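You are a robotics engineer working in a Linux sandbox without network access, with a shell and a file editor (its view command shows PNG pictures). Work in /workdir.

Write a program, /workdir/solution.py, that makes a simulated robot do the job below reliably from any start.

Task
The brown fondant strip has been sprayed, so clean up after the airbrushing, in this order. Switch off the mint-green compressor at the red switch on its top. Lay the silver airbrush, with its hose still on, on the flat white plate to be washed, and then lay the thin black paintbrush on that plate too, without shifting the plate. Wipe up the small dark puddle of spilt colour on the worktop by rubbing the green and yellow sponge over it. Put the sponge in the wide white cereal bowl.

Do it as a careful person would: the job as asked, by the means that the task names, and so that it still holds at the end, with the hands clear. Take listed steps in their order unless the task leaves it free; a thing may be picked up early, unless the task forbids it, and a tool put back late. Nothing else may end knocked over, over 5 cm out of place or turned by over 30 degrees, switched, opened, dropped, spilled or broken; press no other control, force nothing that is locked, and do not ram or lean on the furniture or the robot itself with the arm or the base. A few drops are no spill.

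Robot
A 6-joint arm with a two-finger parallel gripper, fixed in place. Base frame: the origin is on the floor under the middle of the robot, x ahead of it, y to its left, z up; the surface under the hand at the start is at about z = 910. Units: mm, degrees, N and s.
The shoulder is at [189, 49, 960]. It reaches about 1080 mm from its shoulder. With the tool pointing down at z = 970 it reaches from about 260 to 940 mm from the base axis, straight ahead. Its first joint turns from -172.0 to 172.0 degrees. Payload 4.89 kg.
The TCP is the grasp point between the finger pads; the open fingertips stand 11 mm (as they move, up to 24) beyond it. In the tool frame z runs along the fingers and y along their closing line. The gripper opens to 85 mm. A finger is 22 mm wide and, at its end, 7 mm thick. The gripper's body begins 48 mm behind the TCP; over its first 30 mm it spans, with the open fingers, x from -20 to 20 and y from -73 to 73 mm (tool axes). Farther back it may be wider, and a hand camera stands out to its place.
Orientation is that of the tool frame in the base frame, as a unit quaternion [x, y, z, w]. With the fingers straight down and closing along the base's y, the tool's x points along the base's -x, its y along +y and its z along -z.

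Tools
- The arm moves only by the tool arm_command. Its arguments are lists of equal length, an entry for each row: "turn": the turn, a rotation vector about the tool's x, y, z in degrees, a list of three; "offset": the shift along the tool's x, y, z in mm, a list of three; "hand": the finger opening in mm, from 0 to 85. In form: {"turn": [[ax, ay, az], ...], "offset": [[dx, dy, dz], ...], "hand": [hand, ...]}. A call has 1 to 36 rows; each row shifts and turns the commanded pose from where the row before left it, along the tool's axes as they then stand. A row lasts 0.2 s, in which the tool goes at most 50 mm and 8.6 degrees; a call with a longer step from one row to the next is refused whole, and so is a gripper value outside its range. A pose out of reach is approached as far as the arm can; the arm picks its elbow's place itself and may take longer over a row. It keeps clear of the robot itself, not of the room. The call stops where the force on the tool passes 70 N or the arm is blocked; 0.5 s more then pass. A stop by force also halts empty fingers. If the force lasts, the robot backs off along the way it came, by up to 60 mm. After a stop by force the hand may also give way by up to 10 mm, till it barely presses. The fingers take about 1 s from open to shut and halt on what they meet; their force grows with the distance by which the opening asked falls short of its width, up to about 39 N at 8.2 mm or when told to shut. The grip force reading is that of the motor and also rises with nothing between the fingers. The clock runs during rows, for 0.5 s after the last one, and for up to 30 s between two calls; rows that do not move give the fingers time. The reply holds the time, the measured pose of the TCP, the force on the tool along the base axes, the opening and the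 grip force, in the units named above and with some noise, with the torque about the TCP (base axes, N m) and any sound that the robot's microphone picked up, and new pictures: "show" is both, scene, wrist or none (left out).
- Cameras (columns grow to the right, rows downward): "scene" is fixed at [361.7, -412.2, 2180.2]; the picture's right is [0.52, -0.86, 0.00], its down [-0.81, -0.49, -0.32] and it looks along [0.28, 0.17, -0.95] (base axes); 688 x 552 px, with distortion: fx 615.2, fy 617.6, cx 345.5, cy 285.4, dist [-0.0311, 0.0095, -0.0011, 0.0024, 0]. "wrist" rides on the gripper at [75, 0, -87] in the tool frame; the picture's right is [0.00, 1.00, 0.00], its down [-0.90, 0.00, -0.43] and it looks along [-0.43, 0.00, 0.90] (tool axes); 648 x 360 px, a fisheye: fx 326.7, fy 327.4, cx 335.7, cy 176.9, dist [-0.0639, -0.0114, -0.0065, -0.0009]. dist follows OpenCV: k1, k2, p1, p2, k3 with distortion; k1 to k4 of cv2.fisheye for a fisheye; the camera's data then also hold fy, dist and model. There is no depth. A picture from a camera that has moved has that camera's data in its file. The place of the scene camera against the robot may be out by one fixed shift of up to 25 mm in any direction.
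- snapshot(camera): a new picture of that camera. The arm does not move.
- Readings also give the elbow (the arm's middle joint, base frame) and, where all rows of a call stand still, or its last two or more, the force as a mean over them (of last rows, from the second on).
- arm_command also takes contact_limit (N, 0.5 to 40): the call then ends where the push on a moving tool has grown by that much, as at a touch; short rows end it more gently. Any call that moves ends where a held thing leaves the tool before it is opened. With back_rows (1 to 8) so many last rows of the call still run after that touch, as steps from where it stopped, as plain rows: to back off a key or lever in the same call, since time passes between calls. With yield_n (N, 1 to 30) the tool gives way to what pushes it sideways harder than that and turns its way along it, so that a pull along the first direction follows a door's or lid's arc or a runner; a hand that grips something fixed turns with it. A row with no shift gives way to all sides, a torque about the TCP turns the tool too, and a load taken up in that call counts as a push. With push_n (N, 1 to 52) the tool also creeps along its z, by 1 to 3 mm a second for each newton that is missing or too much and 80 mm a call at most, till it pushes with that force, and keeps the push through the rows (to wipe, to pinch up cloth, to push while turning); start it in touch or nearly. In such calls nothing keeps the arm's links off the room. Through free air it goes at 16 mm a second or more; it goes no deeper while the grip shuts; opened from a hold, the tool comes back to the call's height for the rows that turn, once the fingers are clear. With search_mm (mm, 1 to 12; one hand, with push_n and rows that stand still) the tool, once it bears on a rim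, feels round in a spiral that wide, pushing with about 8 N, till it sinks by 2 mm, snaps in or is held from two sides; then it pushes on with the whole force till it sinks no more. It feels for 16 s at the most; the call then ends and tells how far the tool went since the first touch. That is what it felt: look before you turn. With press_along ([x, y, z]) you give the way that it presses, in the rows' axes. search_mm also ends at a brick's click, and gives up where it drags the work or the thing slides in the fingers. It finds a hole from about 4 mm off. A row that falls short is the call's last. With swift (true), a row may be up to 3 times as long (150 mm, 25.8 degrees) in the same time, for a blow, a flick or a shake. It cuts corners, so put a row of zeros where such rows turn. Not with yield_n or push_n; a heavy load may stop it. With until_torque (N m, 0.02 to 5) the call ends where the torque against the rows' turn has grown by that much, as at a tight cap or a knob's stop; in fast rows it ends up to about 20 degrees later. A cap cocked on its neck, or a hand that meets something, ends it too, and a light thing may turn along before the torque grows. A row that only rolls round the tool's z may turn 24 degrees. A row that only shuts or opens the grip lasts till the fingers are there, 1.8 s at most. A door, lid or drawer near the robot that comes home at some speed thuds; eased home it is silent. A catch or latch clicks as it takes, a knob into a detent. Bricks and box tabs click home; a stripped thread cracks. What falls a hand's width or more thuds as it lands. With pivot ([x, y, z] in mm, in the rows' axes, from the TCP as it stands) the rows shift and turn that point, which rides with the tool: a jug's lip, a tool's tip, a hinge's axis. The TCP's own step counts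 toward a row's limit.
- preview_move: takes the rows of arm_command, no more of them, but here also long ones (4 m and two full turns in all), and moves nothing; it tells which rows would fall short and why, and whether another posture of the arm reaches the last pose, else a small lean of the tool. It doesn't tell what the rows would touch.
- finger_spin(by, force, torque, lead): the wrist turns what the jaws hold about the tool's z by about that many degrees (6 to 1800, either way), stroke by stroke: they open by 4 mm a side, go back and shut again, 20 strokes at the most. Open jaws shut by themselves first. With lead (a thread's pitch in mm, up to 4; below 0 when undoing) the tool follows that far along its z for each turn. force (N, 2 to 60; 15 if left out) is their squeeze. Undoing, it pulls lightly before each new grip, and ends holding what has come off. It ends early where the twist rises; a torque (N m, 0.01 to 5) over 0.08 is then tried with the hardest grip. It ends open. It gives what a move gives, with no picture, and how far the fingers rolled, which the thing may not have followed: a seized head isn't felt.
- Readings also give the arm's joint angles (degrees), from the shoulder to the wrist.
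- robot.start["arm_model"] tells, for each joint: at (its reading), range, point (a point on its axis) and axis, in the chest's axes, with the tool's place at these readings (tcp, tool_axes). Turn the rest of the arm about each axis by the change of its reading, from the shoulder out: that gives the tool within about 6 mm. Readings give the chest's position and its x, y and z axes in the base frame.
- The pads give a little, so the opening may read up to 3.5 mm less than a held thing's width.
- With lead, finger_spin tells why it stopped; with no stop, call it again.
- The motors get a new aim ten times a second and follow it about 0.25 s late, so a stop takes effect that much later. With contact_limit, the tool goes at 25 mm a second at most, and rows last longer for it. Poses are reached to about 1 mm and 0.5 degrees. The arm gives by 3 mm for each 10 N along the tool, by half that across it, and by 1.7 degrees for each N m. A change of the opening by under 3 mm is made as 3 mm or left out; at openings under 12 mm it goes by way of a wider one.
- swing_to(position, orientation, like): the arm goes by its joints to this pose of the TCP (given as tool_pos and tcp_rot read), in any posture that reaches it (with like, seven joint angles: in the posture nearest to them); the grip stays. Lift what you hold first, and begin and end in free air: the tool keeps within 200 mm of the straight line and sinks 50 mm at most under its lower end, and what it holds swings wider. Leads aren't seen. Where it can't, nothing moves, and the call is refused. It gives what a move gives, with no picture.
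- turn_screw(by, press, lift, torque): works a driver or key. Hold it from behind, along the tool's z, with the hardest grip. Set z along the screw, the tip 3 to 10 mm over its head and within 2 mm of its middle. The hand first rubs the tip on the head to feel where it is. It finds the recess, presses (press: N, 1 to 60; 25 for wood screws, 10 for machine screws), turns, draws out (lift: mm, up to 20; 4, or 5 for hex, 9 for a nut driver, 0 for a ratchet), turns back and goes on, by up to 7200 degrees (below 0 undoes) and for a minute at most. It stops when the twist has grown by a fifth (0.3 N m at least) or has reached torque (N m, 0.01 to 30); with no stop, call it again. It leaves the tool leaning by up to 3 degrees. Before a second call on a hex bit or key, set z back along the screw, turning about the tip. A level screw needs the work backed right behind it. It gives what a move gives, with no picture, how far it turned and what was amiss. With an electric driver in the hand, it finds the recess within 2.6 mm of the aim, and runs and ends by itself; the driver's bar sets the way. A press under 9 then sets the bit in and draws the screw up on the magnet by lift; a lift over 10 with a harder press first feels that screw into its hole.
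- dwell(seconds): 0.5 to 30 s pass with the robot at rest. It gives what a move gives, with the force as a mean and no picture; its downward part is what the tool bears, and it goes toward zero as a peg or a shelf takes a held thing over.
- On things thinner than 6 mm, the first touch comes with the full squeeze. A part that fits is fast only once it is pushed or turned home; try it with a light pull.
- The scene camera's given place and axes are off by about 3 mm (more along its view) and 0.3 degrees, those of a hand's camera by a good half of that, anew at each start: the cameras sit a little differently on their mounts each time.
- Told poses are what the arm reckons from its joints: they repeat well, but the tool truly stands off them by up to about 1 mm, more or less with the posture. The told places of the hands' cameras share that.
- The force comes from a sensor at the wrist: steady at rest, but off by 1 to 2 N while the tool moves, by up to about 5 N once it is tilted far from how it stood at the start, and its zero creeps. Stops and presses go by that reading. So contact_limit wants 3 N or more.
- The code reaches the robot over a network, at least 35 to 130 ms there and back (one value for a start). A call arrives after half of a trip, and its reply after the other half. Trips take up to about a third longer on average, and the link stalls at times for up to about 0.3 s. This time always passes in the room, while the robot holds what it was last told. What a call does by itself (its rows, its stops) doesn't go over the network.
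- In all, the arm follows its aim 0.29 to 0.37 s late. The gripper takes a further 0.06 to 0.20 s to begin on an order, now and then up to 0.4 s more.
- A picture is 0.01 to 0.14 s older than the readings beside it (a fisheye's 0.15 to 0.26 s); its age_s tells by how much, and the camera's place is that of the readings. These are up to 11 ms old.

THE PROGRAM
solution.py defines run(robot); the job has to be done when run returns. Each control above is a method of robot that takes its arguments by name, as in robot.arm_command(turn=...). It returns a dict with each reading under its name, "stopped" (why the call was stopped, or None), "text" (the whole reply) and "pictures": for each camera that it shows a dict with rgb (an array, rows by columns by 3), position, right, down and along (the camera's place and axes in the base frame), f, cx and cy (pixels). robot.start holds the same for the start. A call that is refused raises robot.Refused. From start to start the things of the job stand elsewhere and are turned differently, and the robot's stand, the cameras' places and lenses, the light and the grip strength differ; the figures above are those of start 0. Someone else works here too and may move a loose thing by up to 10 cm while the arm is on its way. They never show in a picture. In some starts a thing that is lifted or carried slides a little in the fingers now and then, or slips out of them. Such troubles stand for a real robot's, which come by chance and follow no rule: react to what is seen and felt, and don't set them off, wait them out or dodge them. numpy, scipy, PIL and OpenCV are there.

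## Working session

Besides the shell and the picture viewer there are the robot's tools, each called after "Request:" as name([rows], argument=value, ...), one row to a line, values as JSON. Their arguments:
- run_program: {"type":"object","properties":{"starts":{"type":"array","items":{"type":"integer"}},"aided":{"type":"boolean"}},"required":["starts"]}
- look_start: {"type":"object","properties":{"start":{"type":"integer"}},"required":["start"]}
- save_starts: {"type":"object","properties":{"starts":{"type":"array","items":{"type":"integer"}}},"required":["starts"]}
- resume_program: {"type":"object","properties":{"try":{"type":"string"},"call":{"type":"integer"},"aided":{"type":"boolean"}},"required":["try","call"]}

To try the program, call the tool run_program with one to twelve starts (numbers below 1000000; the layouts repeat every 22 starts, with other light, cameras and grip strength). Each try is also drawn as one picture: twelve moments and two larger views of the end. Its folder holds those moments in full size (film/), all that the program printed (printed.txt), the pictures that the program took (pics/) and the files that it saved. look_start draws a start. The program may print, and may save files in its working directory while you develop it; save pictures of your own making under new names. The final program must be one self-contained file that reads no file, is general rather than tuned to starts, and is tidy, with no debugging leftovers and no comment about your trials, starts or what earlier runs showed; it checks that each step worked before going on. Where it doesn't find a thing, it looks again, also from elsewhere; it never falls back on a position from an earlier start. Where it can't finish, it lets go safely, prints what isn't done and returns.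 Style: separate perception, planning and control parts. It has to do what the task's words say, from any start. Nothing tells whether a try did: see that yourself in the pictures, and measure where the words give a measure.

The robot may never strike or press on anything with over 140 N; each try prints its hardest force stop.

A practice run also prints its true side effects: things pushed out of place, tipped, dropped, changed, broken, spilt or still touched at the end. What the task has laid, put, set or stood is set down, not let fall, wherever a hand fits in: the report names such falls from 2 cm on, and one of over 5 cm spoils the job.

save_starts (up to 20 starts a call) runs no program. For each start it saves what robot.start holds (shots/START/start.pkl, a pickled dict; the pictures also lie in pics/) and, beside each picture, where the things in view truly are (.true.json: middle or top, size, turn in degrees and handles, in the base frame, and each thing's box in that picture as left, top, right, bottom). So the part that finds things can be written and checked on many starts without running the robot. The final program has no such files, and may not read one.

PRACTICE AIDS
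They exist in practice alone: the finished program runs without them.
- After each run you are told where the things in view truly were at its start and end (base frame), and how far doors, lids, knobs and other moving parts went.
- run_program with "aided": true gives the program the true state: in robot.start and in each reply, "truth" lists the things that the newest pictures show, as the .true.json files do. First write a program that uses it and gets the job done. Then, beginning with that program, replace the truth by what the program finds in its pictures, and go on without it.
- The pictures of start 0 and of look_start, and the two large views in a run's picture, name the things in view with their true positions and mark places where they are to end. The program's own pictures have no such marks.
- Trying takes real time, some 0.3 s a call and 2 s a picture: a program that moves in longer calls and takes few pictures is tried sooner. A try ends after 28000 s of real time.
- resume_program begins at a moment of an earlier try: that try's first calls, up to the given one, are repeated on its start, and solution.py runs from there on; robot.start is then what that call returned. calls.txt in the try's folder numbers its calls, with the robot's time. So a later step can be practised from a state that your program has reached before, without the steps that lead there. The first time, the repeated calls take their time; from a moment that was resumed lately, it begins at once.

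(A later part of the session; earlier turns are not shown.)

```bash
cd /workdir; cat src/1_perc.py
```

```text
# ======================================================================================
# Perception
# ======================================================================================

class Picture:
    """A picture with its camera model. `shift` corrects the told place of the camera."""

    def __init__(self, data, shift=(0, 0, 0)):
        self.rgb = np.ascontiguousarray(data["rgb"])
        self.position = np.array(data["position"], float) + shift
        self.axes = np.array([data["right"], data["down"], data["along"]], float)
        self.focal = np.array([data["f"], data.get("fy", data["f"])])
        self.centre = np.array([data["cx"], data["cy"]])
        self.dist = np.array(data.get("dist", np.zeros(5)), float)
        self.fisheye = data.get("model") == "fisheye"
        self.clear = np.full(self.rgb.shape[:2], 255, np.uint8)

    def project(self, points):
        """Pixels of points; those outside the lens's field land far outside the picture."""
        x, y, z = np.moveaxis((points - self.position) @ self.axes.T, -1, 0)
        k, radius = self.dist, np.hypot(x, y) + 1e-9
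        angle = np.arctan2(radius, z)
        if self.fisheye:
            scale = angle * np.polyval([k[3], k[2], k[1], k[0], 1], angle ** 2) / radius
            u, v = x * scale, y * scale
        else:
            x, y = x / np.maximum(z, 1), y / np.maximum(z, 1)
            r2 = x * x + y * y
            scale = np.polyval([k[4], k[1], k[0], 1], r2)
            u = x * scale + 2 * k[2] * x * y + k[3] * (r2 + 2 * x * x)
            v = y * scale + 2 * k[3] * x * y + k[2] * (r2 + 2 * y * y)
        pixels = np.stack([u, v], -1) * self.focal + self.centre
        pixels[angle > 1.02] = -1e4
        return pixels.astype(np.float32)

    def hide(self, corners):
        """Mark what lies behind the convex body with these corners as not seen."""
        blend = np.linspace(0, 1, 7)[:, None, None, None]
        pixels = self.project((corners[:, None] * blend + corners[None] * (1 - blend)).reshape(-1, 3))
        pixels = pixels[pixels[:, 0] > -9e3]
        if len(pixels) > 2:
            cv2.fillConvexPoly(self.clear, cv2.convexHull(pixels.astype(np.int32)), 0)


def sample(image, pixels):
    """Values of a one-channel image at (column, row) positions of any array shape."""
    flat = np.asarray(pixels, np.float32).reshape(-1, 2)
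    padded = np.resize(flat, (-(-len(flat) // 1024), 1024, 2))
    values = cv2.remap(image, padded, None, cv2.INTER_LINEAR)
    return values.ravel()[:len(flat)].reshape(np.shape(pixels)[:-1])


def tool_to_base(reading, points):
    return Rotation.from_quat(reading["tcp_rot"]).apply(points) + reading["tool_pos"]


def wrist_picture(reading, shift):
    """The hand camera's picture with the fingers hidden; `shift` is in the tool's axes."""
    picture = Picture(reading["pictures"]["wrist"], Rotation.from_quat(reading["tcp_rot"]).apply(shift))
    inner, tip = reading["opening"] / 2, fingertip_length(reading["opening"])
    pad = [(x, y, z) for x in (-12, 13) for y, z in
           ((inner - 1.5, tip), (inner + 10, tip), (inner + 20, tip - 22), (inner - 1.5, tip - 45))]
    links = [(x, y, z) for x in (-20, 20) for y, z in
             ((inner - 3, tip - 42), (inner + 24, tip - 32), (72, -48), (inner / 2, -62), (66, -62))]
    for body in (pad, links):
        for side in (1, -1):
            picture.hide(tool_to_base(reading, np.array(body) * (1, side, 1)))
    return picture


def scene_picture(reading, links):
    """The fixed camera's picture with the arm's links (start, end, radius) hidden."""
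    picture = Picture(reading["pictures"]["scene"])
    ball = np.array([(x, y, z) for x in (-1, 0, 1) for y in (-1, 0, 1) for z in (-1, 0, 1) if x or y or z])
    ball = ball / np.linalg.norm(ball, axis=1, keepdims=True)
    for start, end, radius in links:
        picture.hide(np.r_[start + ball * radius, end + ball * radius])
    return picture


def wrist_camera_shift(reading):
    """How far the hand camera sits off its told place, from where it shows the open pads.

    The shift is in the tool's axes; it is None if the pads do not stand out.
    """
    picture = Picture(reading["pictures"]["wrist"])
    level = cv2.GaussianBlur(np.log(picture.rgb[..., 0].astype(np.float32) + 10), (0, 0), 0.8)
    inner, tip = reading["opening"] / 2 + 0.5, fingertip_length(reading["opening"]) - 1
    front, back, outer = 10.2, -11.8, inner + 6.5
    edges = [((front, inner + 1, tip), (front, outer - 1, tip), (0.4, 0, 0.4)),
             ((front - 2, inner, tip), (back + 2, inner, tip), (0, -0.5, 0)),
             ((back, inner, tip - 3), (back, inner, tip - 25), (0, -0.5, 0)),
             ((front, outer, tip - 2), (front, outer, tip - 9), (0, 0.5, 0))]
    pairs = np.concatenate([np.linspace(a, b, 8)[:, None] + np.outer((1, -1), out) for a, b, out in edges])
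    pairs = np.concatenate([pairs, pairs * (1, -1, 1)])
    grid = np.stack(np.meshgrid(*[np.arange(-7, 8.0)] * 3), -1).reshape(-1, 3)
    shift = np.zeros(3)
    for size in (1.0, 0.15):
        shifts = shift + grid * size
        points = tool_to_base(reading, (pairs[None] - shifts[:, None, None]).reshape(-1, 3))
        values = sample(level, picture.project(points)).reshape(len(shifts), -1, 2)
        contrast = np.tanh((values[..., 0] - values[..., 1]) / 0.6).mean(axis=1)
        shift = shifts[contrast.argmax()]
    return shift if contrast.max() > 0.3 else None


class TopView:
    """A square of a picture laid out on the level plane at height z: columns x, rows y."""

    def __init__(self, picture, middle, reach, z, step):
        self.step, self.z, self.eye = step, z, picture.position
        self.origin = np.asarray(middle, float)[:2] - reach
        ticks = np.arange(0, 2 * reach, step)
        x, y = np.meshgrid(self.origin[0] + ticks, self.origin[1] + ticks)
        pixels = picture.project(np.dstack([x, y, np.full_like(x, z)]))
        self.seen = cv2.remap(picture.clear, pixels, None, cv2.INTER_LINEAR) == 255
        self.seen &= np.hypot(x, y) < WORK_RANGE
        rgb = cv2.remap(picture.rgb, pixels, None, cv2.INTER_LINEAR).astype(np.float32)
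        if self.seen.any():
            rgb[~self.seen] = np.median(rgb[self.seen], axis=0)
        self.red, self.green, self.blue = cv2.split(cv2.GaussianBlur(rgb, (0, 0), 0.7) + 6)
        self.grey = (self.red + self.green + self.blue) / 3
        self.coolness = np.log(self.blue / self.red)

    def at(self, image, places):
        return sample(np.asarray(image, np.float32), (places - self.origin) / self.step)

    def place(self, pixels):
        return self.origin + np.asarray(pixels, float) * self.step

    def places(self, mask):
        return self.place(np.argwhere(mask)[:, ::-1])

    def brush(self, width):
        size = max(1, int(width / self.step)) | 1
        return cv2.getStructuringElement(cv2.MORPH_ELLIPSE, (size, size))

    def blur(self, image, sigma):
        return cv2.GaussianBlur(np.asarray(image, np.float32), (0, 0), sigma / self.step)

    def background(self, image, width):
        """Local median over a window this wide."""
        low, span = image.min(), np.ptp(image) + 1e-6
        coded = ((image - low) / span * 255).astype(np.uint8)
        median = cv2.medianBlur(coded, max(3, int(width / self.step) | 1))
        return median.astype(np.float32) * span / 255 + low

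    def darkness(self, width=45):
        """0 for what is as bright as its surroundings, 1 for black."""
        return np.clip(1 - self.grey / self.background(self.grey, width), 0, 1)

    def is_red(self):
        return (self.red > 1.9 * self.green) & (self.red > 1.7 * self.blue) & (self.green < 1.3 * self.blue)

    def is_mint(self):
        return (self.green > 1.14 * self.red) & (self.blue > 1.05 * self.red) & (self.blue < 1.12 * self.green)

    def is_worktop(self):
        """The speckled tan surface, also where the lamp's glare pales it."""
        speckle = self.blur(np.minimum(np.abs(self.grey / self.blur(self.grey, 8) - 1), 0.04), 8)
        tan = (self.red > 0.98 * self.green) & (self.red > self.blue) & (self.red < 1.45 * self.green)
        return tan & ((self.coolness < -0.25) | (speckle > 0.014)) & self.seen

    def blobs(self, mask, least_area, most_area):
        """Outlines (as places) and areas of the connected parts of a mask."""
        contours, _ = cv2.findContours((mask & self.seen).astype(np.uint8), cv2.RETR_EXTERNAL,
                                       cv2.CHAIN_APPROX_NONE)
        for contour in contours:
            area = (cv2.contourArea(contour) + len(contour) / 2) * self.step ** 2
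            if least_area <= area <= most_area:
                yield self.place(contour[:, 0]), area


def ring(radius, count=72):
    return radius * direction(np.arange(count) * 360 / count).T


def rectangle(outline):
    """Middle, length, width and long heading of the smallest rectangle round an outline."""
    middle, (a, b), angle = cv2.minAreaRect(outline.astype(np.float32))
    return np.array(middle), max(a, b), min(a, b), angle if a >= b else angle + 90


def centroid(outline):
    moments = cv2.moments(outline.astype(np.float32))
    return np.array([moments["m10"], moments["m01"]]) / moments["m00"]


def best_first(things):
    return sorted(things, key=lambda thing: -thing.score)


def find_switch(picture, middle, reach):
    """The red rocker beside the black dial in a mint frame; it heads from OFF to ON."""
    view = TopView(picture, middle, reach, ROCKER_TOP, 0.6 if reach < 150 else 1.5)
    mint, dark, found = view.is_mint(), view.darkness(70), []
    for outline, _ in view.blobs(view.is_red(), 150, 900):
        rocker = centroid(outline)
        headings = np.arange(0, 360, 2.0)
        offset = np.linalg.norm(ROCKER_TO_DIAL) * direction(headings + heading_of(ROCKER_TO_DIAL)).T
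        dial = view.at(view.blur(dark * ~view.is_red(), 7), rocker + offset)
        frame = np.array([[-36, across] for across in range(20, -110, -8)]
                         + [[along, 30] for along in range(-30, 30, 8)], float)
        framed = np.array([
            view.at(cv2.dilate(mint.astype(np.uint8), view.brush(14)),
                    np.array([Thing(rocker, heading).point(*spot) for spot in frame])).mean()
            if value > 0.2 and value >= dial[(i + np.arange(-8, 9)) % len(dial)].max() else 0
            for i, (heading, value) in enumerate(zip(headings, dial))])
        best = int(np.argmax(framed * dial))
        if framed[best] > 0.6:
            found.append(Thing(rocker, wrap(headings[best]), framed[best] * dial[best]))
    return best_first(found)


def find_discs(view, radius):
    """Bright round things of this radius, scored by the share of the rim that shows."""
    level = view.blur(np.log(view.blue), 1.5)
    slope = np.stack(np.gradient(level, view.step)[::-1], -1)
    seen = cv2.erode(view.seen.astype(np.uint8), view.brush(10)).astype(np.float32)
    edges = slope / np.maximum(np.linalg.norm(slope, axis=-1, keepdims=True), 0.02) * seen[..., None]
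    half = int(radius / view.step) + 6
    offsets = np.dstack(np.meshgrid(*[np.arange(-half, half + 1) * view.step] * 2))
    length = np.linalg.norm(offsets, axis=-1) + 1e-6
    band = np.exp(-0.5 * ((length - radius) / 2.5) ** 2)
    votes = sum(cv2.filter2D(edges[..., i], -1, -band * offsets[..., i] / length / band.sum(),
                             borderType=cv2.BORDER_CONSTANT) for i in range(2))
    peaks = (votes == cv2.dilate(votes, np.ones((15, 15)))) & (votes > 0.12)
    spokes, found = ring(1.0, 120), []
    for middle in view.places(peaks)[np.argsort(-votes[peaks])[:8]]:
        for window in (9.0, 6.0, 4.0):
            radii = radius + np.arange(-window, window + 0.1, 0.5)
            places = middle + spokes[:, None] * radii[:, None]
            fall = -(view.at(slope[..., 0], places) * spokes[:, :1] + view.at(slope[..., 1], places) * spokes[:, 1:])
            peak = fall.argmax(axis=1)
            shown = view.at(seen, places).min(axis=1) > 0.9
            rim = shown & (fall.max(axis=1) > 0.012) & (peak > 0) & (peak < len(radii) - 1)
            if rim.sum() < 36:
                break
            excess = radii[peak] - radius
            move = np.linalg.lstsq(spokes[rim], excess[rim], rcond=None)[0]
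            middle = middle + move
        else:
            sharp = rim & (np.abs(excess - spokes @ move - np.median((excess - spokes @ move)[rim])) < 2.0)
            inside = middle + np.concatenate([ring(radius * part) for part in (0.3, 0.6, 0.85)])
            inside = inside[view.at(seen, inside) > 0.9]
            if len(inside) and np.median(view.at(view.coolness, inside)) > -0.16 and sharp.sum() > 0.6 * shown.sum():
                found.append(Thing(middle, score=sharp.sum() / len(spokes)))
    return best_first(found)


def away_from_red(view, discs, radius):
    """Leave out the round tops of things with red stripes or seams."""
    red = view.is_red()
    return [disc for disc in discs
            if view.at(red, disc.xy + np.concatenate([ring(radius * part, 180) for part in (0.5, 0.8, 1.08)])).mean() < 0.015]


def find_plate(picture, middle, reach):
    view = TopView(picture, middle, reach + PLATE_RADIUS, PLATE_RIM, 1.5 if reach < 300 else 2.5)
    return away_from_red(view, find_discs(view, PLATE_RADIUS), PLATE_RADIUS)


def find_bowl(picture, middle, reach):
    view = TopView(picture, middle, reach + BOWL_RADIUS, BOWL_RIM, 1.5 if reach < 300 else 2.5)
    return away_from_red(view, find_discs(view, BOWL_RADIUS), BOWL_RADIUS)


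def find_sponge(picture, middle, reach, rests_on=WORKTOP):
    """A green block of the sponge's size; failing that, a green and yellow one."""
    length, width, height = SPONGE_SIZE
    view = TopView(picture, middle, reach + 60, rests_on + height - 3, 1.0 if reach < 300 else 2.0)
    green = (view.green > 1.4 * view.red) & (view.green > 1.04 * view.blue)
    yellow = (view.green > 0.76 * view.red) & (view.green < 1.4 * view.red) & (view.green > 1.85 * view.blue)
    found = []
    for mask, weight in ((green, 1.0), (green | yellow, 0.5)):
        mask = cv2.morphologyEx(mask.astype(np.uint8), cv2.MORPH_CLOSE, view.brush(5))
        mask = cv2.morphologyEx(mask, cv2.MORPH_OPEN, view.brush(9)) > 0
        for outline, area in view.blobs(mask, 0.7 * length * width, 1.6 * length * width):
            centre, long, short, heading = rectangle(outline)
            misfit = abs(long - length) + abs(short - width)
            if misfit < 28 and area > 0.85 * long * short:
                found.append(Thing(centre, heading, weight * (1 - misfit / 60), outline=outline))
    return best_first(found)


def find_puddle(picture, middle, reach, least_area=1200):
    """A dark purplish patch on the open worktop. Shadows are warmer and the hose is blacker."""
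    view = TopView(picture, middle, reach + 60, WORKTOP, 1.0 if reach < 300 else 2.0)
    dark = 1 - view.grey / view.background(view.grey, 170)
    cool = view.blur(view.coolness - view.background(view.coolness, 170), 1.5)
    purple = view.blur(np.log(view.red * view.blue / view.green ** 2), 2)
    purple -= view.background(np.clip(purple, -0.3, 0.3), 170)
    black = cv2.dilate((view.darkness(30) > 0.55).astype(np.uint8), view.brush(7)) > 0
    stain = ((dark > 0.17) | (purple > 0.08)) & (dark > -0.1) & (cool > -0.04) & (purple > 0.01) & ~black
    mask = cv2.morphologyEx(stain.astype(np.uint8), cv2.MORPH_OPEN, view.brush(4))
    mask = cv2.morphologyEx(mask, cv2.MORPH_CLOSE, view.brush(12))
    mask = cv2.morphologyEx(mask, cv2.MORPH_OPEN, view.brush(np.sqrt(least_area) / 2)) > 0
    worktop, found = view.is_worktop(), []
    plain = (np.abs(dark) < 0.25) & (np.abs(purple) < 0.07) & (np.abs(cool) < 0.22) & view.seen
    for outline, area in view.blobs(mask, least_area, 5200):
        centre, long, short, heading = rectangle(outline)
        inside = centre + (outline - centre) * 0.75
        around = centre + np.concatenate([ring(long / 2 + gap) for gap in (8, 18, 28)])
        shown = max(view.at(view.seen, around).sum(), 0.6 * len(around))
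        tint = np.clip(np.median(view.at(purple, inside)) / 0.05, 0, 1)
        score = (view.at(plain, around).sum() / shown) ** 2 * tint * min(1.0, area / (1.5 * least_area))
        if (long < 120 and short > 0.35 * long and 0.13 < np.median(view.at(dark, inside)) < 0.62
                and view.at(worktop, around).sum() > 0.3 * shown and score > 0.35):
            found.append(Thing(centre, heading, score, outline=outline))
    return best_first(found)


def spots(along, across):
    """A grid of places in a shape's own axes."""
    return np.array([(a, b) for a in np.atleast_1d(along) for b in np.atleast_1d(across)], float)


def fit_shape(rate, seeds, turns, sides, least):
    """Poses of a flat shape that rate best, sought from seed places and then refined.

    `rate(lay)` scores many poses at once; `lay(spots)` gives the places of spots for each pose.
    """
    def scores(poses, side):
        ahead = direction(poses[:, 2]).T[:, None]
        left = side * direction(poses[:, 2] + 90).T[:, None]
        return rate(lambda local: poses[:, None, :2] + ahead * local[:, :1] + left * local[:, 1:])

    tried = []
    for side in sides if len(seeds) else ():
        table = np.array([scores(np.c_[seeds, np.full(len(seeds), turn)], side) for turn in turns])
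        tried += [(table[:, i].max(), np.r_[seeds[i], turns[table[:, i].argmax()]], side)
                  for i in np.argsort(-table.max(axis=0))[:150]]
    nudges = np.stack(np.meshgrid(*[(-2, -1, 0, 1, 2)] * 3), -1).reshape(-1, 3)
    found, starts = [], []
    for _, pose, side in sorted(tried, key=lambda entry: -entry[0]):
        if len(starts) < 10 and all(distance(pose, other) > 15 for other in starts):
            starts.append(pose)
            for size in (2.0, 2.0, 1.0, 1.0, 0.5, 0.25):
                rated = scores(pose + nudges * size, side)
                pose = pose + nudges[rated.argmax()] * size
            if rated.max() > least:
                found.append(Thing(pose[:2], wrap(pose[2]), float(rated.max()), side))
    return best_first(found)


def seed_places(view, mask, spacing, most):
    stride = max(1, round(spacing / view.step))
    places = view.origin + np.argwhere((mask & view.seen)[::stride, ::stride])[:, ::-1] * stride * view.step
    return places[::len(places) // most + 1]


def find_airbrush(picture, middle, reach, rests_on=WORKTOP):
    """The airbrush by its barrel, colour cup and air valve with the black hose end.

    Its place is where the valve meets the barrel, it heads from nozzle to tail, and its
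    side is that of the cup.
    """
    view = TopView(picture, middle, reach + 90, rests_on + 6, 1.0 if reach < 300 else 2.0)
    dark, backdrop = view.darkness(), view.background(view.coolness, 45)
    on_white = np.clip((backdrop + 0.14) / 0.1, 0, 1)
    cooler = (view.coolness - backdrop) / np.maximum(-0.5 * backdrop, 0.1)
    metal = view.blur(np.clip((1 - on_white) * cooler + on_white * dark / 0.3, 0, 1) * view.seen, 2.0)
    black = view.blur(np.clip(dark / 0.55, 0, 1), 1.5)

    def rate(lay):
        def mean(image, along, across):
            return view.at(image, lay(spots(along, across))).mean(axis=1)

        def bar(along):
            return mean(metal, along, (-2, 2)) - (mean(metal, along, -13) + mean(metal, along, 13)) / 2

        valve = (-13, -19, -25)
        parts = np.array([
            bar((-50, -42)), bar((14, 24, 34)), bar((45, 58, 70)),
            mean(metal, (-1.5, 1.5), valve) - mean(metal, (-13, 13), valve),
            mean(metal, (-29, -20), (19, 27)) - mean(metal, (-44, 14), (19, 27)),
            mean(black, 2, (-37, -43)) - mean(black, (-12, 16), (-37, -43))])
        return 0.7 * parts.mean(axis=0) + 0.3 * parts.min(axis=0)

    near_hose = cv2.dilate((black > 0.6).astype(np.uint8), view.brush(95)) > 0
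    seeds = seed_places(view, (view.blur(metal, 4) > 0.45) & near_hose, 4, 7000)
    return fit_shape(rate, seeds, np.arange(0, 360, 7.5), (1, -1), 0.3)


def find_paintbrush(picture, middle, reach, rests_on=WORKTOP):
    """A straight black line of the handle's length that, unlike the hose, ends at both ends."""
    view = TopView(picture, middle, reach + 100, rests_on + 4, 1.0 if reach < 300 else 2.0)
    not_brown = view.coolness > np.minimum(view.background(view.coolness, 45) - 0.12, -0.35)
    dark = np.clip(view.darkness() / 0.65, 0, 1) * not_brown * view.seen
    black, ends = view.blur(dark, 1.5), view.blur(dark > 0.55, 1.0)
    _, labels, boxes, _ = cv2.connectedComponentsWithStats((dark > 0.5).astype(np.uint8))
    alone = (np.hypot(boxes[:, 2], boxes[:, 3]) * view.step < 195)[labels]
    ground = view.blur(view.is_worktop() | (rests_on > WORKTOP) & (view.grey > 110), 4)
    unseen = view.blur(~view.seen, 2)

    def rate(lay):
        line = np.linspace(-64, 64, 11)
        core = view.at(black, lay(spots(line, 0)))
        flanks = [view.at(black, lay(spots(line, across))) for across in (-11, 11)]
        ridge = core - np.minimum(*flanks) / 2 - (flanks[0] + flanks[1]) / 4
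        beyond = [np.maximum(view.at(ends, lay(spots(end, np.arange(-12, 13, 3)))).max(axis=1),
                             view.at(unseen, lay(spots(end, 0)))[:, 0] / 2) for end in (-96, 96)]
        tips = view.at(black, lay(spots((-82, -77, -72, 72, 77, 82), 0)))
        balance = np.abs(tips[:, :3].mean(axis=1) - tips[:, 3:].mean(axis=1))
        sides = [lay(spots(line[::2], (across, 1.6 * across))) for across in (-16, 16)]
        lies_clear = np.minimum(1, 2 * np.minimum(*[view.at(ground, side).mean(axis=1) for side in sides]))
        hues = [np.median(view.at(view.coolness, side), axis=1) for side in sides]
        lies_clear *= np.clip(1.4 - np.abs(hues[0] - hues[1]) / 0.25, 0.3, 1)
        return lies_clear * (0.6 * ridge.mean(axis=1) + 0.4 * core.min(axis=1) - 0.1 * balance
                             - 0.5 * np.minimum(*beyond) - 0.15 * np.maximum(*beyond)
                             + 0.15 * view.at(alone, lay(spots(0, (-1, 1)))).min(axis=1))

    seeds = seed_places(view, black > 0.5, 3, 7000)
    return fit_shape(rate, seeds, np.arange(0, 180, 3.0), (1,), 0.42)


def lamp_glow(picture, switch):
    """How many times brighter than the mint case the pilot lamp's place is; None if unseen."""
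    face = np.array([np.r_[switch.point(LAMP[0], LAMP[1] + across), WORKTOP + LAMP[2] + up]
                     for across in np.arange(-12, 12.5) for up in np.arange(-12, 12.5)])
    pixels = picture.project(face)
    if sample(picture.clear.astype(np.float32), pixels).mean() < 230:
        return None
    green = sample(picture.rgb[..., 1].astype(np.float32), pixels)
    return float(np.percentile(green, 99) / np.median(green))


def free_grip(picture, brush, rests_on):
    """The place along the paintbrush, nearest its middle, where no hose lies beside it."""
    view = TopView(picture, brush.xy, 120, rests_on + 4, 1.0)
    black = view.darkness() > 0.5

    def cost(along):
        beside = [brush.point(along + a, b) for a in range(-16, 17, 2) for b in range(-24, 25, 2) if abs(b) > 8]
        return view.at(black, np.array(beside)).mean() + abs(along) / 1500
    return min(range(-36, 37, 6), key=cost)
```

```bash
cd /workdir; cat src/2_plan.py src/3_ctrl.py
```

```text
# ======================================================================================
# Planning
# ======================================================================================

class Kinematics:
    """The arm's joints, from the model that the robot tells at the start."""

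    def __init__(self, start):
        model = start["arm_model"]
        chest, origin = np.array(start["chest axes"], float), np.array(start["chest position"], float)
        self.moving = [i for i, (low, high) in enumerate(model["range"]) if high > low]
        self.zero = np.array(model["at"])[self.moving]
        self.ranges = np.array(model["range"])[self.moving]
        self.points = np.array(model["point"])[self.moving] @ chest + origin
        self.axes = np.array(model["axis"])[self.moving] @ chest
        self.axes /= np.linalg.norm(self.axes, axis=1, keepdims=True)
        self.tcp = np.array(model["tcp"]) @ chest + origin
        self.tool = Rotation.from_matrix((np.array(model["tool_axes"]) @ chest).T).as_matrix()

    def joints(self, reading):
        return np.array(reading["joint angles"], float)[self.moving]

    def forward(self, joints):
        """TCP, tool axes, and a point on and the direction of each joint's axis."""
        turns = Rotation.from_rotvec(self.axes * np.radians(joints - self.zero)[:, None]).as_matrix()
        turn, shift, points, axes = np.eye(3), np.zeros(3), [], []
        for point, axis, own in zip(self.points, self.axes, turns):
            points.append(turn @ point + shift)
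            axes.append(turn @ axis)
            shift = shift + turn @ (point - own @ point)
            turn = turn @ own
        return turn @ self.tcp + shift, turn @ self.tool, np.array(points), np.array(axes)

    def links(self, joints):
        """The arm as capsules (start, end, radius), from the base to the hand."""
        tcp, tool, points, axes = self.forward(joints)
        elbow = points[2] + axes[2] * ((points[1] - points[2]) @ axes[2])
        wrist = points[5] + axes[5] * ((points[4] - points[5]) @ axes[5])
        chain = [points[0], points[1], elbow, points[2], points[3], points[4], wrist, tcp - 60 * tool[:, 2], tcp]
        return list(zip(chain, chain[1:], (85, 80, 80, 65, 70, 70, 75, 70))) + [
            (chain[-2], tcp + tool @ (85, 0, -95), 35)]

    def reaches(self, pose):
        """Whether the arm takes this pose with its elbow up and room to spare in each joint."""
        joints = np.array([heading_of(pose.position) - 10, 30, 70, 100, 90, 0.0])
        joints[5] = wrap(joints[0] - pose.heading)
        for _ in range(40):
            tcp, tool, points, axes = self.forward(joints)
            error = np.r_[pose.position - tcp, 300 * Rotation.from_matrix(pose.axes @ tool.T).as_rotvec()]
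            if np.abs(error).max() < 0.2:
                joints[5] = wrap(joints[5])
                return bool(np.all(joints > self.ranges[:, 0] + 13) and np.all(joints < self.ranges[:, 1] - 20))
            jacobian = np.r_[np.cross(axes, tcp - points).T, 300 * axes.T]
            step = np.degrees(np.linalg.solve(jacobian.T @ jacobian + 25 * np.eye(6), jacobian.T @ error))
            joints += step * min(1.0, 20 / np.abs(step).max())
            joints[2] = max(joints[2], 1.0)
        return False


@dataclass(frozen=True)
class Pose:
    """A TCP pose. The fingers close level, across `heading`, and lean towards it by `lean`.

    The hand camera then looks along the heading.
    """
    position: np.ndarray
    heading: float
    lean: float = 0.0

    @property
    def axes(self):
        return Rotation.from_euler("ZY", (self.heading, 180 - self.lean), degrees=True).as_matrix()

    def moved(self, ahead=0.0, left=0.0, up=0.0):
        shift = ahead * direction(self.heading) + left * direction(self.heading + 90)
        return replace(self, position=self.position + np.r_[shift, up])

    def at_height(self, z):
        return self.moved(up=z - self.position[2])


def fingertip_pose(xy, z, heading, lean, opening, bite=0.0):
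    """The pose that has the fingers' lowest edge at height z.

    Over xy lies the middle of the pads' level cut `bite` above that edge.
    """
    sin, cos = np.sin(np.radians(lean)), np.cos(np.radians(lean))
    length = fingertip_length(opening)
    cut = (min(bite * cos / max(sin, 1e-6), FINGER_WIDTH * cos) - bite * sin / cos) / 2
    ahead = length * sin - FINGER_WIDTH / 2 * cos + cut
    return Pose(np.r_[xy - ahead * direction(heading), z + length * cos + FINGER_WIDTH / 2 * sin], heading, lean)


def path(start, end, stride):
    """Poses along the straight way, eased at both ends; the wrist never turns past its back."""
    bearings = heading_of(start.position), heading_of(end.position)
    turn = (wrap(end.heading - bearings[1]) - wrap(start.heading - bearings[0]) + wrap(bearings[1] - bearings[0]))
    shift, tilt = end.position - start.position, end.lean - start.lean
    count = int(np.ceil(max(np.linalg.norm(shift) / stride, np.hypot(turn, tilt) / min(8.0, 3 + stride / 8), 1)))
    steps = np.ones(count) if count < 4 else np.r_[0.3, 0.7, np.ones(count - 2), 0.7, 0.3]
    return [Pose(start.position + shift * part, start.heading + turn * part, start.lean + tilt * part)
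            for part in np.cumsum(steps) / steps.sum()]


def rubbing_path(middle, puddle, turns=4):
    """Loops that take the held sponge over all of the puddle's outline."""
    offsets = puddle.outline - middle.position[:2]
    spans = [np.abs(offsets @ direction(middle.heading + quarter)).max() for quarter in (0, 90)]
    along, across = (np.clip(span - size / 2 + 22, 18, 50) for span, size in zip(spans, SPONGE_SIZE))
    angles = np.linspace(0, 2 * np.pi * turns, 9 * turns + 1)[1:]
    growth = np.minimum(1, np.minimum(angles, angles[-1] - angles) / 2)
    return [middle.moved(along * size * np.cos(angle), across * size * np.sin(angle))
            for angle, size in zip(angles, growth)]


class Setback(Exception):
    """Something did not go as planned; the step may be tried again."""


class Planner:
    """Chooses hand poses that the arm can take."""

    def __init__(self, kinematics):
        self.kinematics = kinematics

    def first_in_reach(self, options, purpose):
        """The first option, a tuple of poses, that is wholly in reach."""
        for poses in options:
            if all(self.kinematics.reaches(pose) for pose in poses):
                return poses
        raise Setback(f"no way to {purpose} is in reach")

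    def look(self, xy, z, span, heading=None):
        """A pose from which the camera sees a place from `span` away, as steeply as it can."""
        def options():
            headings = [heading_of(xy)] if heading is None else [heading, heading_of(xy)]
            for way in headings:
                for lean, rise in [(lean, 11) for lean in range(0, 41, 4)] + [(40, 5), (40, 0)]:
                    pose = Pose(np.zeros(3), way, lean)
                    slant = np.radians(CAMERA_TILT + lean - rise)
                    eye = np.r_[xy - span * np.sin(slant) * direction(way), z + span * np.cos(slant)]
                    yield (replace(pose, position=eye - pose.axes @ CAMERA_PLACE),)
        return self.first_in_reach(options(), "look there")[0]

    def lookouts(self, bearing):
        """High poses near the robot that uncover the worktop to both cameras by turns."""
        poses = [Pose(np.r_[radius * direction(bearing + swing), WORKTOP + height], bearing + swing, lean)
                 for swing, radius, height, lean in
                 ((15, 430, 340, 0), (-42, 430, 340, 0), (-35, 680, 270, 15), (0, 680, 290, 15), (-12, 380, 340, -12))]
        return [pose for pose in poses if self.kinematics.reaches(pose)]

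    def press(self, switch, along):
        """The pose that has the shut fingers' lower edge on the rocker, `along` from its middle."""
        def options():
            for lean in range(16, 50, 2):
                pose = fingertip_pose(switch.point(along), ROCKER_TOP, switch.heading, lean, 0)
                yield pose, pose.moved(up=20)
        return self.first_in_reach(options(), "press the switch")[0]

    def airbrush_spot(self, plate, hose_anchor, side):
        """Where the airbrush is to lie: a little off the middle, its valve towards the anchor."""
        heading = heading_of(hose_anchor - plate.xy) + side * 90
        return Thing(Thing(plate.xy, heading, side=side).point(-AIRBRUSH_MIDDLE, -22), heading, side=side)

    def move_airbrush(self, airbrush, rests_on, plate, hose_anchor):
        """Poses that take the airbrush by its handle and lay it level on the plate."""
        def options():
            spot = self.airbrush_spot(plate, hose_anchor, airbrush.side)
            for turn in (0, -20, 20, -45, 45):
                goal = self.airbrush_spot(plate, plate.xy + direction(spot.heading + turn - spot.side * 90), spot.side)
                for back in (0, 180):
                    for lean in range(20, 50, 2):
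                        take = fingertip_pose(airbrush.point(AIRBRUSH_GRIP), rests_on, airbrush.heading + back,
                                              lean, SLIM_OPENING, 4)
                        lay = fingertip_pose(goal.point(AIRBRUSH_GRIP), PLATE_FLOOR, goal.heading + back, lean, 10, 4)
                        yield take, lay, lay.moved(up=CARRY_HEIGHT)
        return self.first_in_reach(options(), "move the airbrush")[:2]

    def move_paintbrush(self, brush, along, rests_on, spot):
        """Poses that take the paintbrush `along` from its middle and lay it level at the spot."""
        def nearest_first(thing):
            return sorted((0, 180), key=lambda back: abs(wrap(thing.heading + back - heading_of(thing.xy) + 10)))

        def options():
            for lean in range(0, 41, 5):
                for back in nearest_first(brush):
                    take = fingertip_pose(brush.point(along), rests_on, brush.heading + back, lean, SLIM_OPENING, 4)
                    goal = Thing(spot.xy, spot.heading + nearest_first(spot)[0])
                    lay = fingertip_pose(goal.point(-along if back else along), PLATE_FLOOR, goal.heading, lean, 8, 4)
                    yield take, take.moved(-30, up=90), lay, lay.moved(10, up=CARRY_HEIGHT)
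        take, _, lay, _ = self.first_in_reach(options(), "move the paintbrush")
        return take, lay

    def take_sponge(self, sponge, rests_on):
        """The pose that has the fingers either side of the sponge, clear of its underside."""
        headings = sorted((sponge.heading, sponge.heading + 180),
                          key=lambda heading: abs(wrap(heading - heading_of(sponge.xy) + 15)))
        options = ((fingertip_pose(sponge.xy, rests_on + SPONGE_CLEARANCE, heading, 0, SPONGE_SQUEEZE, 4),)
                   for heading in headings)
        return self.first_in_reach(options, "take the sponge")[0]

    def upright_over(self, xy, z, heading):
        """An upright pose over a place, turned as little from `heading` as the arm allows."""
        options = ((Pose(np.r_[xy, z], heading + turn), Pose(np.r_[xy, z + 60], heading + turn))
                   for turn in (0, 30, -30, 60, -60, 90, -90))
        return self.first_in_reach(options, "get over that place")[0]


def paintbrush_spot(plate, airbrush):
    """Where the paintbrush is to lie: alongside the airbrush, just clear of its cup."""
    frame = Thing(plate.xy, airbrush.heading, side=airbrush.side)
    barrel = (airbrush.xy - plate.xy) @ (frame.point(0, 1) - plate.xy)
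    return Thing(frame.point(0, np.clip(barrel + 47, 0, 50)), airbrush.heading)


def lies_on_plate(thing, ends, plate, margin):
    return all(distance(thing.point(end), plate.xy) < PLATE_RADIUS + margin for end in ends)


# ======================================================================================
# Control
# ======================================================================================

class Arm:
    """Moves the hand and keeps the robot's newest reading."""

    FAST, CARRY, SLOW, CREEP = 42.0, 22.0, 10.0, 2.0  # mm a row
    MOST_ROWS = 36

    def __init__(self, robot):
        self.robot = robot
        self.reading = robot.start
        self.opening = float(np.clip(self.reading["opening"], 0, 85))
        self.held_width = None
        self.heard_click = False

    @property
    def pose(self):
        axes = Rotation.from_quat(self.reading["tcp_rot"]).as_matrix()
        heading = heading_of(axes[:, 1]) - 90
        lean = np.degrees(np.arctan2(axes[:2, 2] @ direction(heading), -axes[2, 2]))
        return Pose(np.array(self.reading["tool_pos"], float), heading, float(lean))

    def follow(self, poses, rest=0, show=None, **options):
        """Run through poses, a row each, then rest. Tells whether it got through unstopped."""
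        position = np.array(self.reading["tool_pos"], float)
        axes = Rotation.from_quat(self.reading["tcp_rot"]).as_matrix()
        rows = []
        for pose in poses:
            rows.append((Rotation.from_matrix(axes.T @ pose.axes).as_rotvec(degrees=True).tolist(),
                         (axes.T @ (pose.position - position)).tolist()))
            position, axes = pose.position, pose.axes
        rows += [([0.0] * 3, [0.0] * 3)] * rest
        while rows:
            (turns, offsets), rows = zip(*rows[:self.MOST_ROWS]), rows[self.MOST_ROWS:]
            if show and not rows:
                options["show"] = show
            self.reading = self.robot.arm_command(turn=list(turns), offset=list(offsets),
                                                  hand=[self.opening] * len(turns), **options)
            self.heard_click |= "click" in self.reading["text"]
            self.check_hold()
            if self.reading["stopped"]:
                return False
        return True

    def check_hold(self):
        if self.held_width is None:
            return
        if "left the tool" in (self.reading["stopped"] or "") or self.reading["opening"] < self.held_width - 4:
            self.held_width = None
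            raise Setback("it slipped out of the fingers")

    def move(self, *goals, stride=FAST, show=None):
        """Go through free air by way of the goals, and settle at the last."""
        corners = (self.pose,) + goals
        poses = [pose for start, end in zip(corners, goals) for pose in path(start, end, stride)]
        if not self.follow(poses, rest=3 if show else 1, show=show):
            raise Setback("the arm was stopped on its way")
        if np.linalg.norm(self.pose.position - goals[-1].position) > 12:
            raise Setback("the arm fell short of its goal")

    def rise_to(self, z, stride=CARRY):
        """Draw back and up, if the hand is lower than z."""
        pose = self.pose
        if pose.position[2] < z - 2:
            back = 0.5 * np.tan(np.radians(max(pose.lean, 0))) * (z - pose.position[2])
            self.follow(path(pose, pose.at_height(z).moved(-back), stride))

    def touch_down(self, goal, overshoot=8.0, force=4.5):
        """Sink to where something bears on the hand; gives that height over the goal's.

        The force reading is noisy on the move, so a touch above the goal must be felt twice.
        """
        last = None
        for _ in range(8):
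            if self.follow(path(self.pose, goal.moved(up=-overshoot), self.CREEP), contact_limit=force):
                self.follow([Pose(goal.position + (0, 0, overshoot + self.pose.position[2] - goal.position[2] - overshoot),
                                  goal.heading, goal.lean)], rest=1)
                return None
            height = self.pose.position[2] - goal.position[2]
            if height < 1.0 or last is not None and abs(last - height) < 1.2:
                return height
            last = height
        return last

    def set_fingers(self, opening, show=None):
        self.held_width = None
        self.opening = float(opening)
        self.follow([], rest=2, show=show)

    def grip(self, opening, least, most):
        """Shut the fingers on a thing that should read between `least` and `most` wide."""
        self.set_fingers(opening)
        width = self.reading["opening"]
        if not least <= width <= most:
            raise Setback(f"the fingers closed to {width:.1f} mm")
        self.held_width = width

    def let_go(self):
        """Set down what is held where it is, free the fingers and draw back."""
        if self.held_width is not None:
            pose = self.pose
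            floor = fingertip_pose(pose.position[:2], WORKTOP, pose.heading, pose.lean, self.held_width)
            try:
                self.touch_down(pose.at_height(floor.position[2]))
            except Setback:
                pass
        self.set_fingers(min(85.0, self.reading["opening"] + 16))
        self.rise_to(max(self.pose.position[2] + 30, WORKTOP + 110))
```

```bash
cd /workdir; cat src/4_job.py; cat dev/tail.py; cat dev/ed.py
```

```text
# ======================================================================================
# The job
# ======================================================================================

@dataclass(frozen=True)
class Kind:
    """How to find one of the things."""
    name: str
    find: object
    height: float      # of what the camera is aimed at
    span: float        # from the camera to it in a close look
    sure: float        # score above which a find is not in doubt
    farthest: float    # from the robot


SWITCH = Kind("switch", find_switch, ROCKER_TOP, 225, 0.4, 1200)
PLATE = Kind("plate", find_plate, PLATE_RIM, 270, 0.6, 1050)
AIRBRUSH = Kind("airbrush", find_airbrush, WORKTOP + 6, 260, 0.6, 1200)
PAINTBRUSH = Kind("paintbrush", find_paintbrush, WORKTOP + 4, 260, 0.82, 1080)
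PUDDLE = Kind("puddle", find_puddle, WORKTOP, 260, 0.8, 950)
SPONGE = Kind("sponge", find_sponge, WORKTOP + 30, 240, 0.6, 950)
BOWL = Kind("bowl", find_bowl, BOWL_RIM, 250, 0.6, 950)


class Job:
    TRIES = 6

    def __init__(self, robot):
        self.arm = Arm(robot)
        self.kinematics = Kinematics(robot.start)
        self.planner = Planner(self.kinematics)
        self.camera_shift = np.zeros(3)
        self.shifts = []
        self.bearing = heading_of(self.arm.pose.position)
        self.known = {}
        self.hose_anchor = None
        self.wiped = False

    # ---- looking ---------------------------------------------------------------------

    def wrist(self):
        """The hand camera's newest picture; open, empty fingers also help to calibrate it."""
        reading = self.arm.reading
        if len(self.shifts) < 5 and reading["opening"] > 80:
            shift = wrist_camera_shift(reading)
            if shift is not None:
                self.shifts.append(shift)
                self.camera_shift = np.median(self.shifts, axis=0)
        return wrist_picture(reading, self.camera_shift, holds_sponge=(self.arm.held_width or 0) > 30)

    def scene(self):
        reading = self.arm.reading
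        return scene_picture(reading, self.kinematics.links(self.kinematics.joints(reading)))

    def find(self, kind, picture, near=None, reach=170.0, **options):
        """Finds of a kind in a picture, the best first: near a place, or anywhere in range."""
        if near is None:
            near, reach = np.array([500.0, 0.0]), 800.0
        return [thing for thing in kind.find(picture, near, reach, **options)
                if 250 < np.linalg.norm(thing.xy) < kind.farthest and distance(thing.xy, near) < 1.3 * reach]

    def take_stock(self):
        """Note where things seem to be from the start's pictures."""
        self.wrist()
        scene = self.scene()
        for kind in (SWITCH, PLATE, AIRBRUSH, PAINTBRUSH, PUDDLE, SPONGE, BOWL):
            found = self.find(kind, scene)
            if found and found[0].score > kind.sure:
                self.known[kind] = found[0]
        if SWITCH in self.known:
            self.bearing = heading_of(self.known[SWITCH].xy)

    def travel(self, goal, show="wrist"):
        """Go to a pose, over everything low. Long ways lead by the robot's side of the worktop."""
        arm = self.arm
        arm.rise_to(min(goal.position[2], WORKTOP + 140))
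        start, vias = arm.pose, []
        if distance(start.position, goal.position) > 350:
            middle = (start.position + goal.position) / 2
            radius = np.clip(np.linalg.norm(middle[:2]), 400, 700)
            height = max(middle[2], WORKTOP + 260)
            vias = [Pose(np.r_[radius * direction(heading_of(middle)), height], heading_of(middle),
                         (start.lean + goal.lean) / 2)]
        if arm.held_width is None:
            arm.opening = 85.0
        arm.move(*vias, goal, show=show)

    def inspect(self, kind, guess, **options):
        """Look closely at where a thing is thought to be; gives what is seen there, or None."""
        for _ in range(3):
            heading = guess.heading if kind is SWITCH else None
            self.travel(self.planner.look(guess.xy, kind.height, kind.span, heading))
            found = self.find(kind, self.wrist(), guess.xy, **options)
            if not found:
                return None
            seen = max(found, key=lambda thing: thing.score - distance(thing.xy, guess.xy) / 1000)
            if distance(seen.xy, guess.xy) < 45:
                break
            guess = seen
        return seen

    def locate(self, kind):
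        """Find a thing for certain: where it was last, else from lookouts round the worktop."""
        def guesses():
            if kind in self.known:
                yield self.known[kind]
            doubtful = []
            for lookout in self.planner.lookouts(self.bearing):
                self.travel(lookout, show="both")
                found = best_first(self.find(kind, self.scene()) + self.find(kind, self.wrist()))
                doubtful += [thing for thing in found if thing.score <= kind.sure]
                yield from (thing for thing in found if thing.score > kind.sure)
            yield from best_first(doubtful)[:4]

        visited, best = [], None
        for guess in guesses():
            if all(distance(guess.xy, place) > 40 for place in visited):
                visited.append(guess.xy)
                seen = self.inspect(kind, guess)
                if seen and (best is None or seen.score > best.score):
                    best = seen
                if seen and seen.score > kind.sure:
                    break
        if best is None:
            raise Setback(f"the {kind.name} is not to be seen")
        self.known[kind] = best
        return best

    def support(self, xy):
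        """Height of what a thing at this place lies on."""
        plate = self.known.get(PLATE)
        return PLATE_FLOOR if plate and distance(xy, plate.xy) < PLATE_RADIUS else WORKTOP

    # ---- handling --------------------------------------------------------------------

    def close_in(self, kind, thing, plan, back, up):
        """Hover by the grasp until a fresh look agrees with the plan; gives the last plan."""
        for _ in range(4):
            self.arm.opening = 85.0
            self.arm.move(plan(thing)[0].moved(-back, up=up), show="wrist")
            found = self.find(kind, self.wrist(), thing.xy, 120, rests_on=self.support(thing.xy))
            if not found:
                raise Setback(f"the {kind.name} is no longer there")
            seen = max(found, key=lambda other: other.score - distance(other.xy, thing.xy) / 500)
            agrees = distance(seen.xy, thing.xy) < 15 and abs(wrap(seen.heading - thing.heading, 180)) < 10
            thing = self.known[kind] = seen
            if agrees:
                return plan(thing)
        raise Setback(f"the {kind.name} does not stay in one place")

    def pinch(self, take, least, most):
        """Feel for the surface with the fingers astride a slim thing, and grip it."""
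        arm = self.arm
        arm.opening = SLIM_OPENING
        arm.move(take.moved(-8 * np.sin(np.radians(take.lean)), up=35), take.moved(up=16), stride=arm.SLOW)
        height = arm.touch_down(take)
        if height is not None and height > 5.5 and self.support(take.position) == WORKTOP:
            raise Setback("the fingers came down on something")
        arm.move(arm.pose.moved(up=1.0))
        arm.grip(0, least, most)

    def hover_over(self, kind, goal, up):
        """Carry the held thing to `up` over a goal on the plate or bowl, which may have been moved.

        Gives the goal, shifted along with it.
        """
        for _ in range(4):
            self.arm.move(goal.moved(up=up), stride=self.arm.CARRY, show="wrist")
            believed = self.known[kind].xy
            found = self.find(kind, self.wrist(), believed, 140)
            for back, left in ((70, 0), (0, 130), (0, -130)):
                if not found:
                    self.arm.move(goal.moved(-back, left, up + 45), stride=self.arm.CARRY, show="both")
                    found = self.find(kind, self.wrist(), believed) or self.find(kind, self.scene(), believed)
            if not found:
                raise Setback(f"the {kind.name} is no longer there")
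            shift = found[0].xy - believed
            if np.linalg.norm(shift) < 9 and distance(self.arm.pose.position, goal.position) < 9:
                break
            self.known[kind] = found[0]
            goal = replace(goal, position=goal.position + np.r_[shift, 0])
        return goal

    def carry(self, kind, action):
        """Run an action with a thing in hand; if it is lost, it is sought under the hand."""
        try:
            return action()
        finally:
            self.known[kind] = replace(self.known[kind], xy=self.arm.pose.position[:2])

    def lay_on_plate(self, lay):
        arm = self.arm
        lay = self.hover_over(PLATE, lay, CARRY_HEIGHT - (PLATE_FLOOR - WORKTOP))
        arm.move(lay.moved(up=20), stride=arm.SLOW)
        arm.touch_down(lay)
        arm.set_fingers(SLIM_OPENING - 4)
        arm.move(arm.pose.moved(up=20), stride=arm.SLOW / 2)

    def seen_on_plate(self, kind, ends, margin):
        """Look at the plate; gives the thing if it lies on it between these two ends."""
        plate = self.locate(PLATE)
        found = self.find(kind, self.wrist(), plate.xy, 110, rests_on=PLATE_FLOOR)
        found = [thing for thing in found if lies_on_plate(thing, ends, plate, margin)]
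        if found:
            self.known[kind] = found[0]
        return bool(found)

    # ---- the steps; each tells whether its end is seen to hold -------------------------

    def switch_off(self):
        arm, switch = self.arm, self.locate(SWITCH)
        self.bearing = heading_of(switch.xy)
        lookout = arm.pose
        for along in (-7.5, -10.0, -5.0):
            press = self.planner.press(switch, along)
            arm.opening, arm.heard_click = 0.0, False
            arm.move(press.moved(-15, up=45), press.moved(up=14), stride=arm.SLOW)
            arm.set_fingers(0)
            for force in (4.5, 6.0, 10.0, 14.0):
                if not arm.heard_click:
                    arm.follow(path(arm.pose, press.moved(up=-7), arm.CREEP), contact_limit=force)
            arm.move(press.moved(-15, up=45), stride=arm.SLOW)
            self.travel(lookout)
            glow = lamp_glow(self.wrist(), switch)
            if arm.heard_click if glow is None else glow < 1.3:
                return True
            switch = self.locate(SWITCH)
        return False

    def lay_airbrush(self):
        if self.hose_anchor is not None and self.seen_on_plate(AIRBRUSH, AIRBRUSH_ENDS, -3):
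            return True
        plate = self.known[PLATE] if self.hose_anchor is not None else self.locate(PLATE)
        airbrush = self.locate(AIRBRUSH)
        anchor = airbrush.point(0, -110) if self.hose_anchor is None else self.hose_anchor
        take, lay = self.close_in(
            AIRBRUSH, airbrush,
            lambda seen: self.planner.move_airbrush(seen, self.support(seen.xy), plate, anchor), 55, 80)
        self.hose_anchor = anchor
        self.pinch(take, 7.0, 14.0)
        side = self.known[AIRBRUSH].side

        def bring():
            pose = self.arm.pose
            self.arm.move(pose.moved(-8, -3 * side, 10), pose.moved(-35, -6 * side, CARRY_HEIGHT), stride=Arm.SLOW)
            self.lay_on_plate(lay)
        self.carry(AIRBRUSH, bring)
        return self.seen_on_plate(AIRBRUSH, AIRBRUSH_ENDS, -3)

    def lay_paintbrush(self):
        if PAINTBRUSH in self.known and distance(self.known[PAINTBRUSH].xy, self.known[PLATE].xy) < 150:
            if self.seen_on_plate(PAINTBRUSH, PAINTBRUSH_ENDS, 5):
                return True
        brush = self.locate(PAINTBRUSH)
        along = free_grip(self.wrist(), brush, self.support(brush.xy))
        spot = paintbrush_spot(self.known[PLATE], self.known[AIRBRUSH])
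        reference = brush.heading

        def plan(seen):
            aligned = replace(seen, heading=reference + wrap(seen.heading - reference, 180))
            return self.planner.move_paintbrush(aligned, along, self.support(seen.xy), spot)
        take, lay = self.close_in(PAINTBRUSH, brush, plan, 30, 90)
        self.pinch(take, 4.0, 11.0)

        def bring():
            self.arm.move(self.arm.pose.moved(up=CARRY_HEIGHT), stride=Arm.SLOW)
            self.lay_on_plate(lay)
        self.carry(PAINTBRUSH, bring)
        return self.seen_on_plate(PAINTBRUSH, PAINTBRUSH_ENDS, 5)

    def take_sponge(self):
        arm = self.arm
        take, = self.close_in(SPONGE, self.locate(SPONGE),
                              lambda seen: (self.planner.take_sponge(seen, WORKTOP),), 10, 100)
        arm.opening = 80.0
        arm.move(take.moved(up=34), stride=arm.CARRY)
        if not arm.follow(path(arm.pose, take, 4.0), contact_limit=8):
            raise Setback("the fingers came down on something")
        arm.grip(SPONGE_SQUEEZE, SPONGE_SQUEEZE + 0.7, SPONGE_SIZE[1] + 5)
        return take.position[2]

    def wipe(self):
        arm, puddle = self.arm, self.locate(PUDDLE)
        if BOWL not in self.known:
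            self.locate(BOWL)
        level = self.take_sponge()

        def rub():
            stain = puddle
            for _ in range(4):
                down = self.planner.upright_over(stain.xy, level, arm.pose.heading)
                arm.move(arm.pose.at_height(level + CARRY_HEIGHT), down.moved(up=CARRY_HEIGHT),
                         down.moved(up=10), stride=arm.CARRY)
                arm.touch_down(down, force=3.5)
                arm.follow(rubbing_path(down.at_height(arm.pose.position[2]), stain), push_n=7)
                side = np.sign((self.known[BOWL].xy - stain.xy) @ direction(down.heading + 90))
                arm.move(down.moved(up=70), down.moved(0, 150 * side, 80), stride=arm.CARRY, show="wrist")
                left = self.find(PUDDLE, self.wrist(), puddle.xy, 70, least_area=120)
                if not left:
                    return True
                stain = left[0]
            return False
        return self.carry(SPONGE, rub)

    def stow_sponge(self):
        arm = self.arm
        if arm.held_width is None:
            self.locate(BOWL)
            self.take_sponge()
        level = fingertip_pose(np.zeros(2), WORKTOP + SPONGE_CLEARANCE, 0, 0, SPONGE_SQUEEZE).position[2]

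        def bring():
            over = BOWL_RIM - WORKTOP + 14
            goal = self.planner.upright_over(self.known[BOWL].xy, level, arm.pose.heading)
            arm.rise_to(level + over)
            goal = self.hover_over(BOWL, goal, over)
            arm.move(goal.moved(up=45), stride=arm.SLOW)
            arm.touch_down(goal.moved(up=20), overshoot=14, force=3.5)
            arm.set_fingers(SPONGE_SIZE[1] + 10)
            arm.rise_to(BOWL_RIM + 50, stride=arm.SLOW)
        self.carry(SPONGE, bring)
        bowl = self.locate(BOWL)
        found = self.find(SPONGE, self.wrist(), bowl.xy, 60, rests_on=WORKTOP + 24)
        return any(distance(sponge.xy, bowl.xy) < 35 for sponge in found)

    def complete(self, step):
        for _ in range(self.TRIES):
            try:
                if step():
                    return True
            except Setback as setback:
                print(f"{step.__name__}: {setback}")
            self.arm.let_go()
        return False

    def run(self):
        steps = [("switch the compressor off", self.switch_off),
                 ("lay the airbrush on the plate", self.lay_airbrush),
                 ("lay the paintbrush on the plate", self.lay_paintbrush),
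                 ("wipe up the puddle", self.wipe),
                 ("put the sponge in the bowl", self.stow_sponge)]
        self.take_stock()
        while steps and self.complete(steps[0][1]):
            steps.pop(0)
        self.travel(self.planner.lookouts(self.bearing)[0], show="both")
        print("Not done: " + "; ".join(name for name, _ in steps) if steps else "All done.")


def run(robot):
    Job(robot).run()


# ---- development logging (not part of the final program) ----
import pickle as _pk
_log=open('log.txt','w'); _n=[0]
_NAMES={'switch':'compressor switch','plate':'side plate','airbrush':'airbrush','paintbrush':'fine paintbrush','sponge':'sponge','bowl':'small bowl'}
_T={}
def _say(*a): print(*a,file=_log,flush=True)
def _note(r):
    for t in r.get('truth') or []:
        if t['name'] in _NAMES.values():
            c=np.array(t.get('centre',t.get('top'))); o=_T.get(t['name'])
            if o is not None and np.linalg.norm(c-np.array(o.get('centre',o.get('top'))))>2.5: _say('   TRUTH',r['t'],t['name'],c,t.get('yaw'),t.get('tilt'),'tcp',r['tool_pos'])
            _T[t['name']]=t
_find=Job.find
def _f(self,kind,picture,near=None,reach=170.,**o):
    r=_find(self,kind,picture,near,reach,**o); _n[0]+=1; e=''; t=_T.get(_NAMES.get(kind.name)); _note(self.arm.reading); t=_T.get(_NAMES.get(kind.name))
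    if r and t:
        c=np.array(t.get('centre',t.get('top')))[:2]; h=r[0].heading; dh=0
        if kind is AIRBRUSH: c=Thing(c,t['yaw']+12).point(-14,5.5); dh=wrap(h-t['yaw']-14.6,180)
        if kind is PAINTBRUSH: dh=wrap(h-t['yaw'],180)
        d=r[0].xy-c; e=f'err {d@direction(h):.1f} {d@direction(h+90):.1f} {dh:.1f}'
    _say(f'{self.arm.reading["t"]} #{_n[0]} find',kind.name,'W' if picture.fisheye else 'S',o or '',[(x.xy.round().astype(int).tolist(),round(x.heading),round(float(x.score),2)) for x in r[:3]],e)
    _pk.dump(dict(kind=kind.name,picture=picture.__dict__,near=near,reach=reach,o=o,truth=dict(_T),t=self.arm.reading['t'],res=[x.__dict__ for x in r]),open(f'f{_n[0]:03d}.pkl','wb'))
    return r
Job.find=_f
_follow=Arm.follow
def _fo(self,poses,rest=0,show=None,**o):
    try: return _follow(self,poses,rest,show,**o)
    finally:
        r=self.reading; _note(r); x=[l[:90] for l in r['text'].split('\n') if l.startswith(('heard','out of','stopped'))]
        if o or x or not poses: _say(r['t'],'cmd',o or '',r['tool_pos'],'lean',round(self.pose.lean),'F',r['ft_force'],'open',r['opening'],r['gripper_force'],[l[:50] for l in x] or '')
Arm.follow=_fo
_td=Arm.touch_down
def _t(self,*a,**k):
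    r=_td(self,*a,**k); _say('   touch',None if r is None else round(r,1)); return r
Arm.touch_down=_t
_lg=lamp_glow
def lamp_glow(*a):
    r=_lg(*a); _say('   glow',r); return r
_print=print
def print(*a,**k):
    _print(*a,**k)
    if 'file' not in k: _print('PRINT',*a,file=_log,flush=True)
class Ed:
    def __init__(s,f): s.f='/workdir/src/'+f; s.s=open(s.f).read()
    def rep(s,a,b):
        assert s.s.count(a)==1,(a,s.s.count(a)); s.s=s.s.replace(a,b); s.save()
    def between(s,a,b,new):
        i=s.s.index(a); j=s.s.index(b,i) if b else len(s.s); s.s=s.s[:i]+new+s.s[j:]; s.save()
    def save(s): open(s.f,'w').write(s.s)
```

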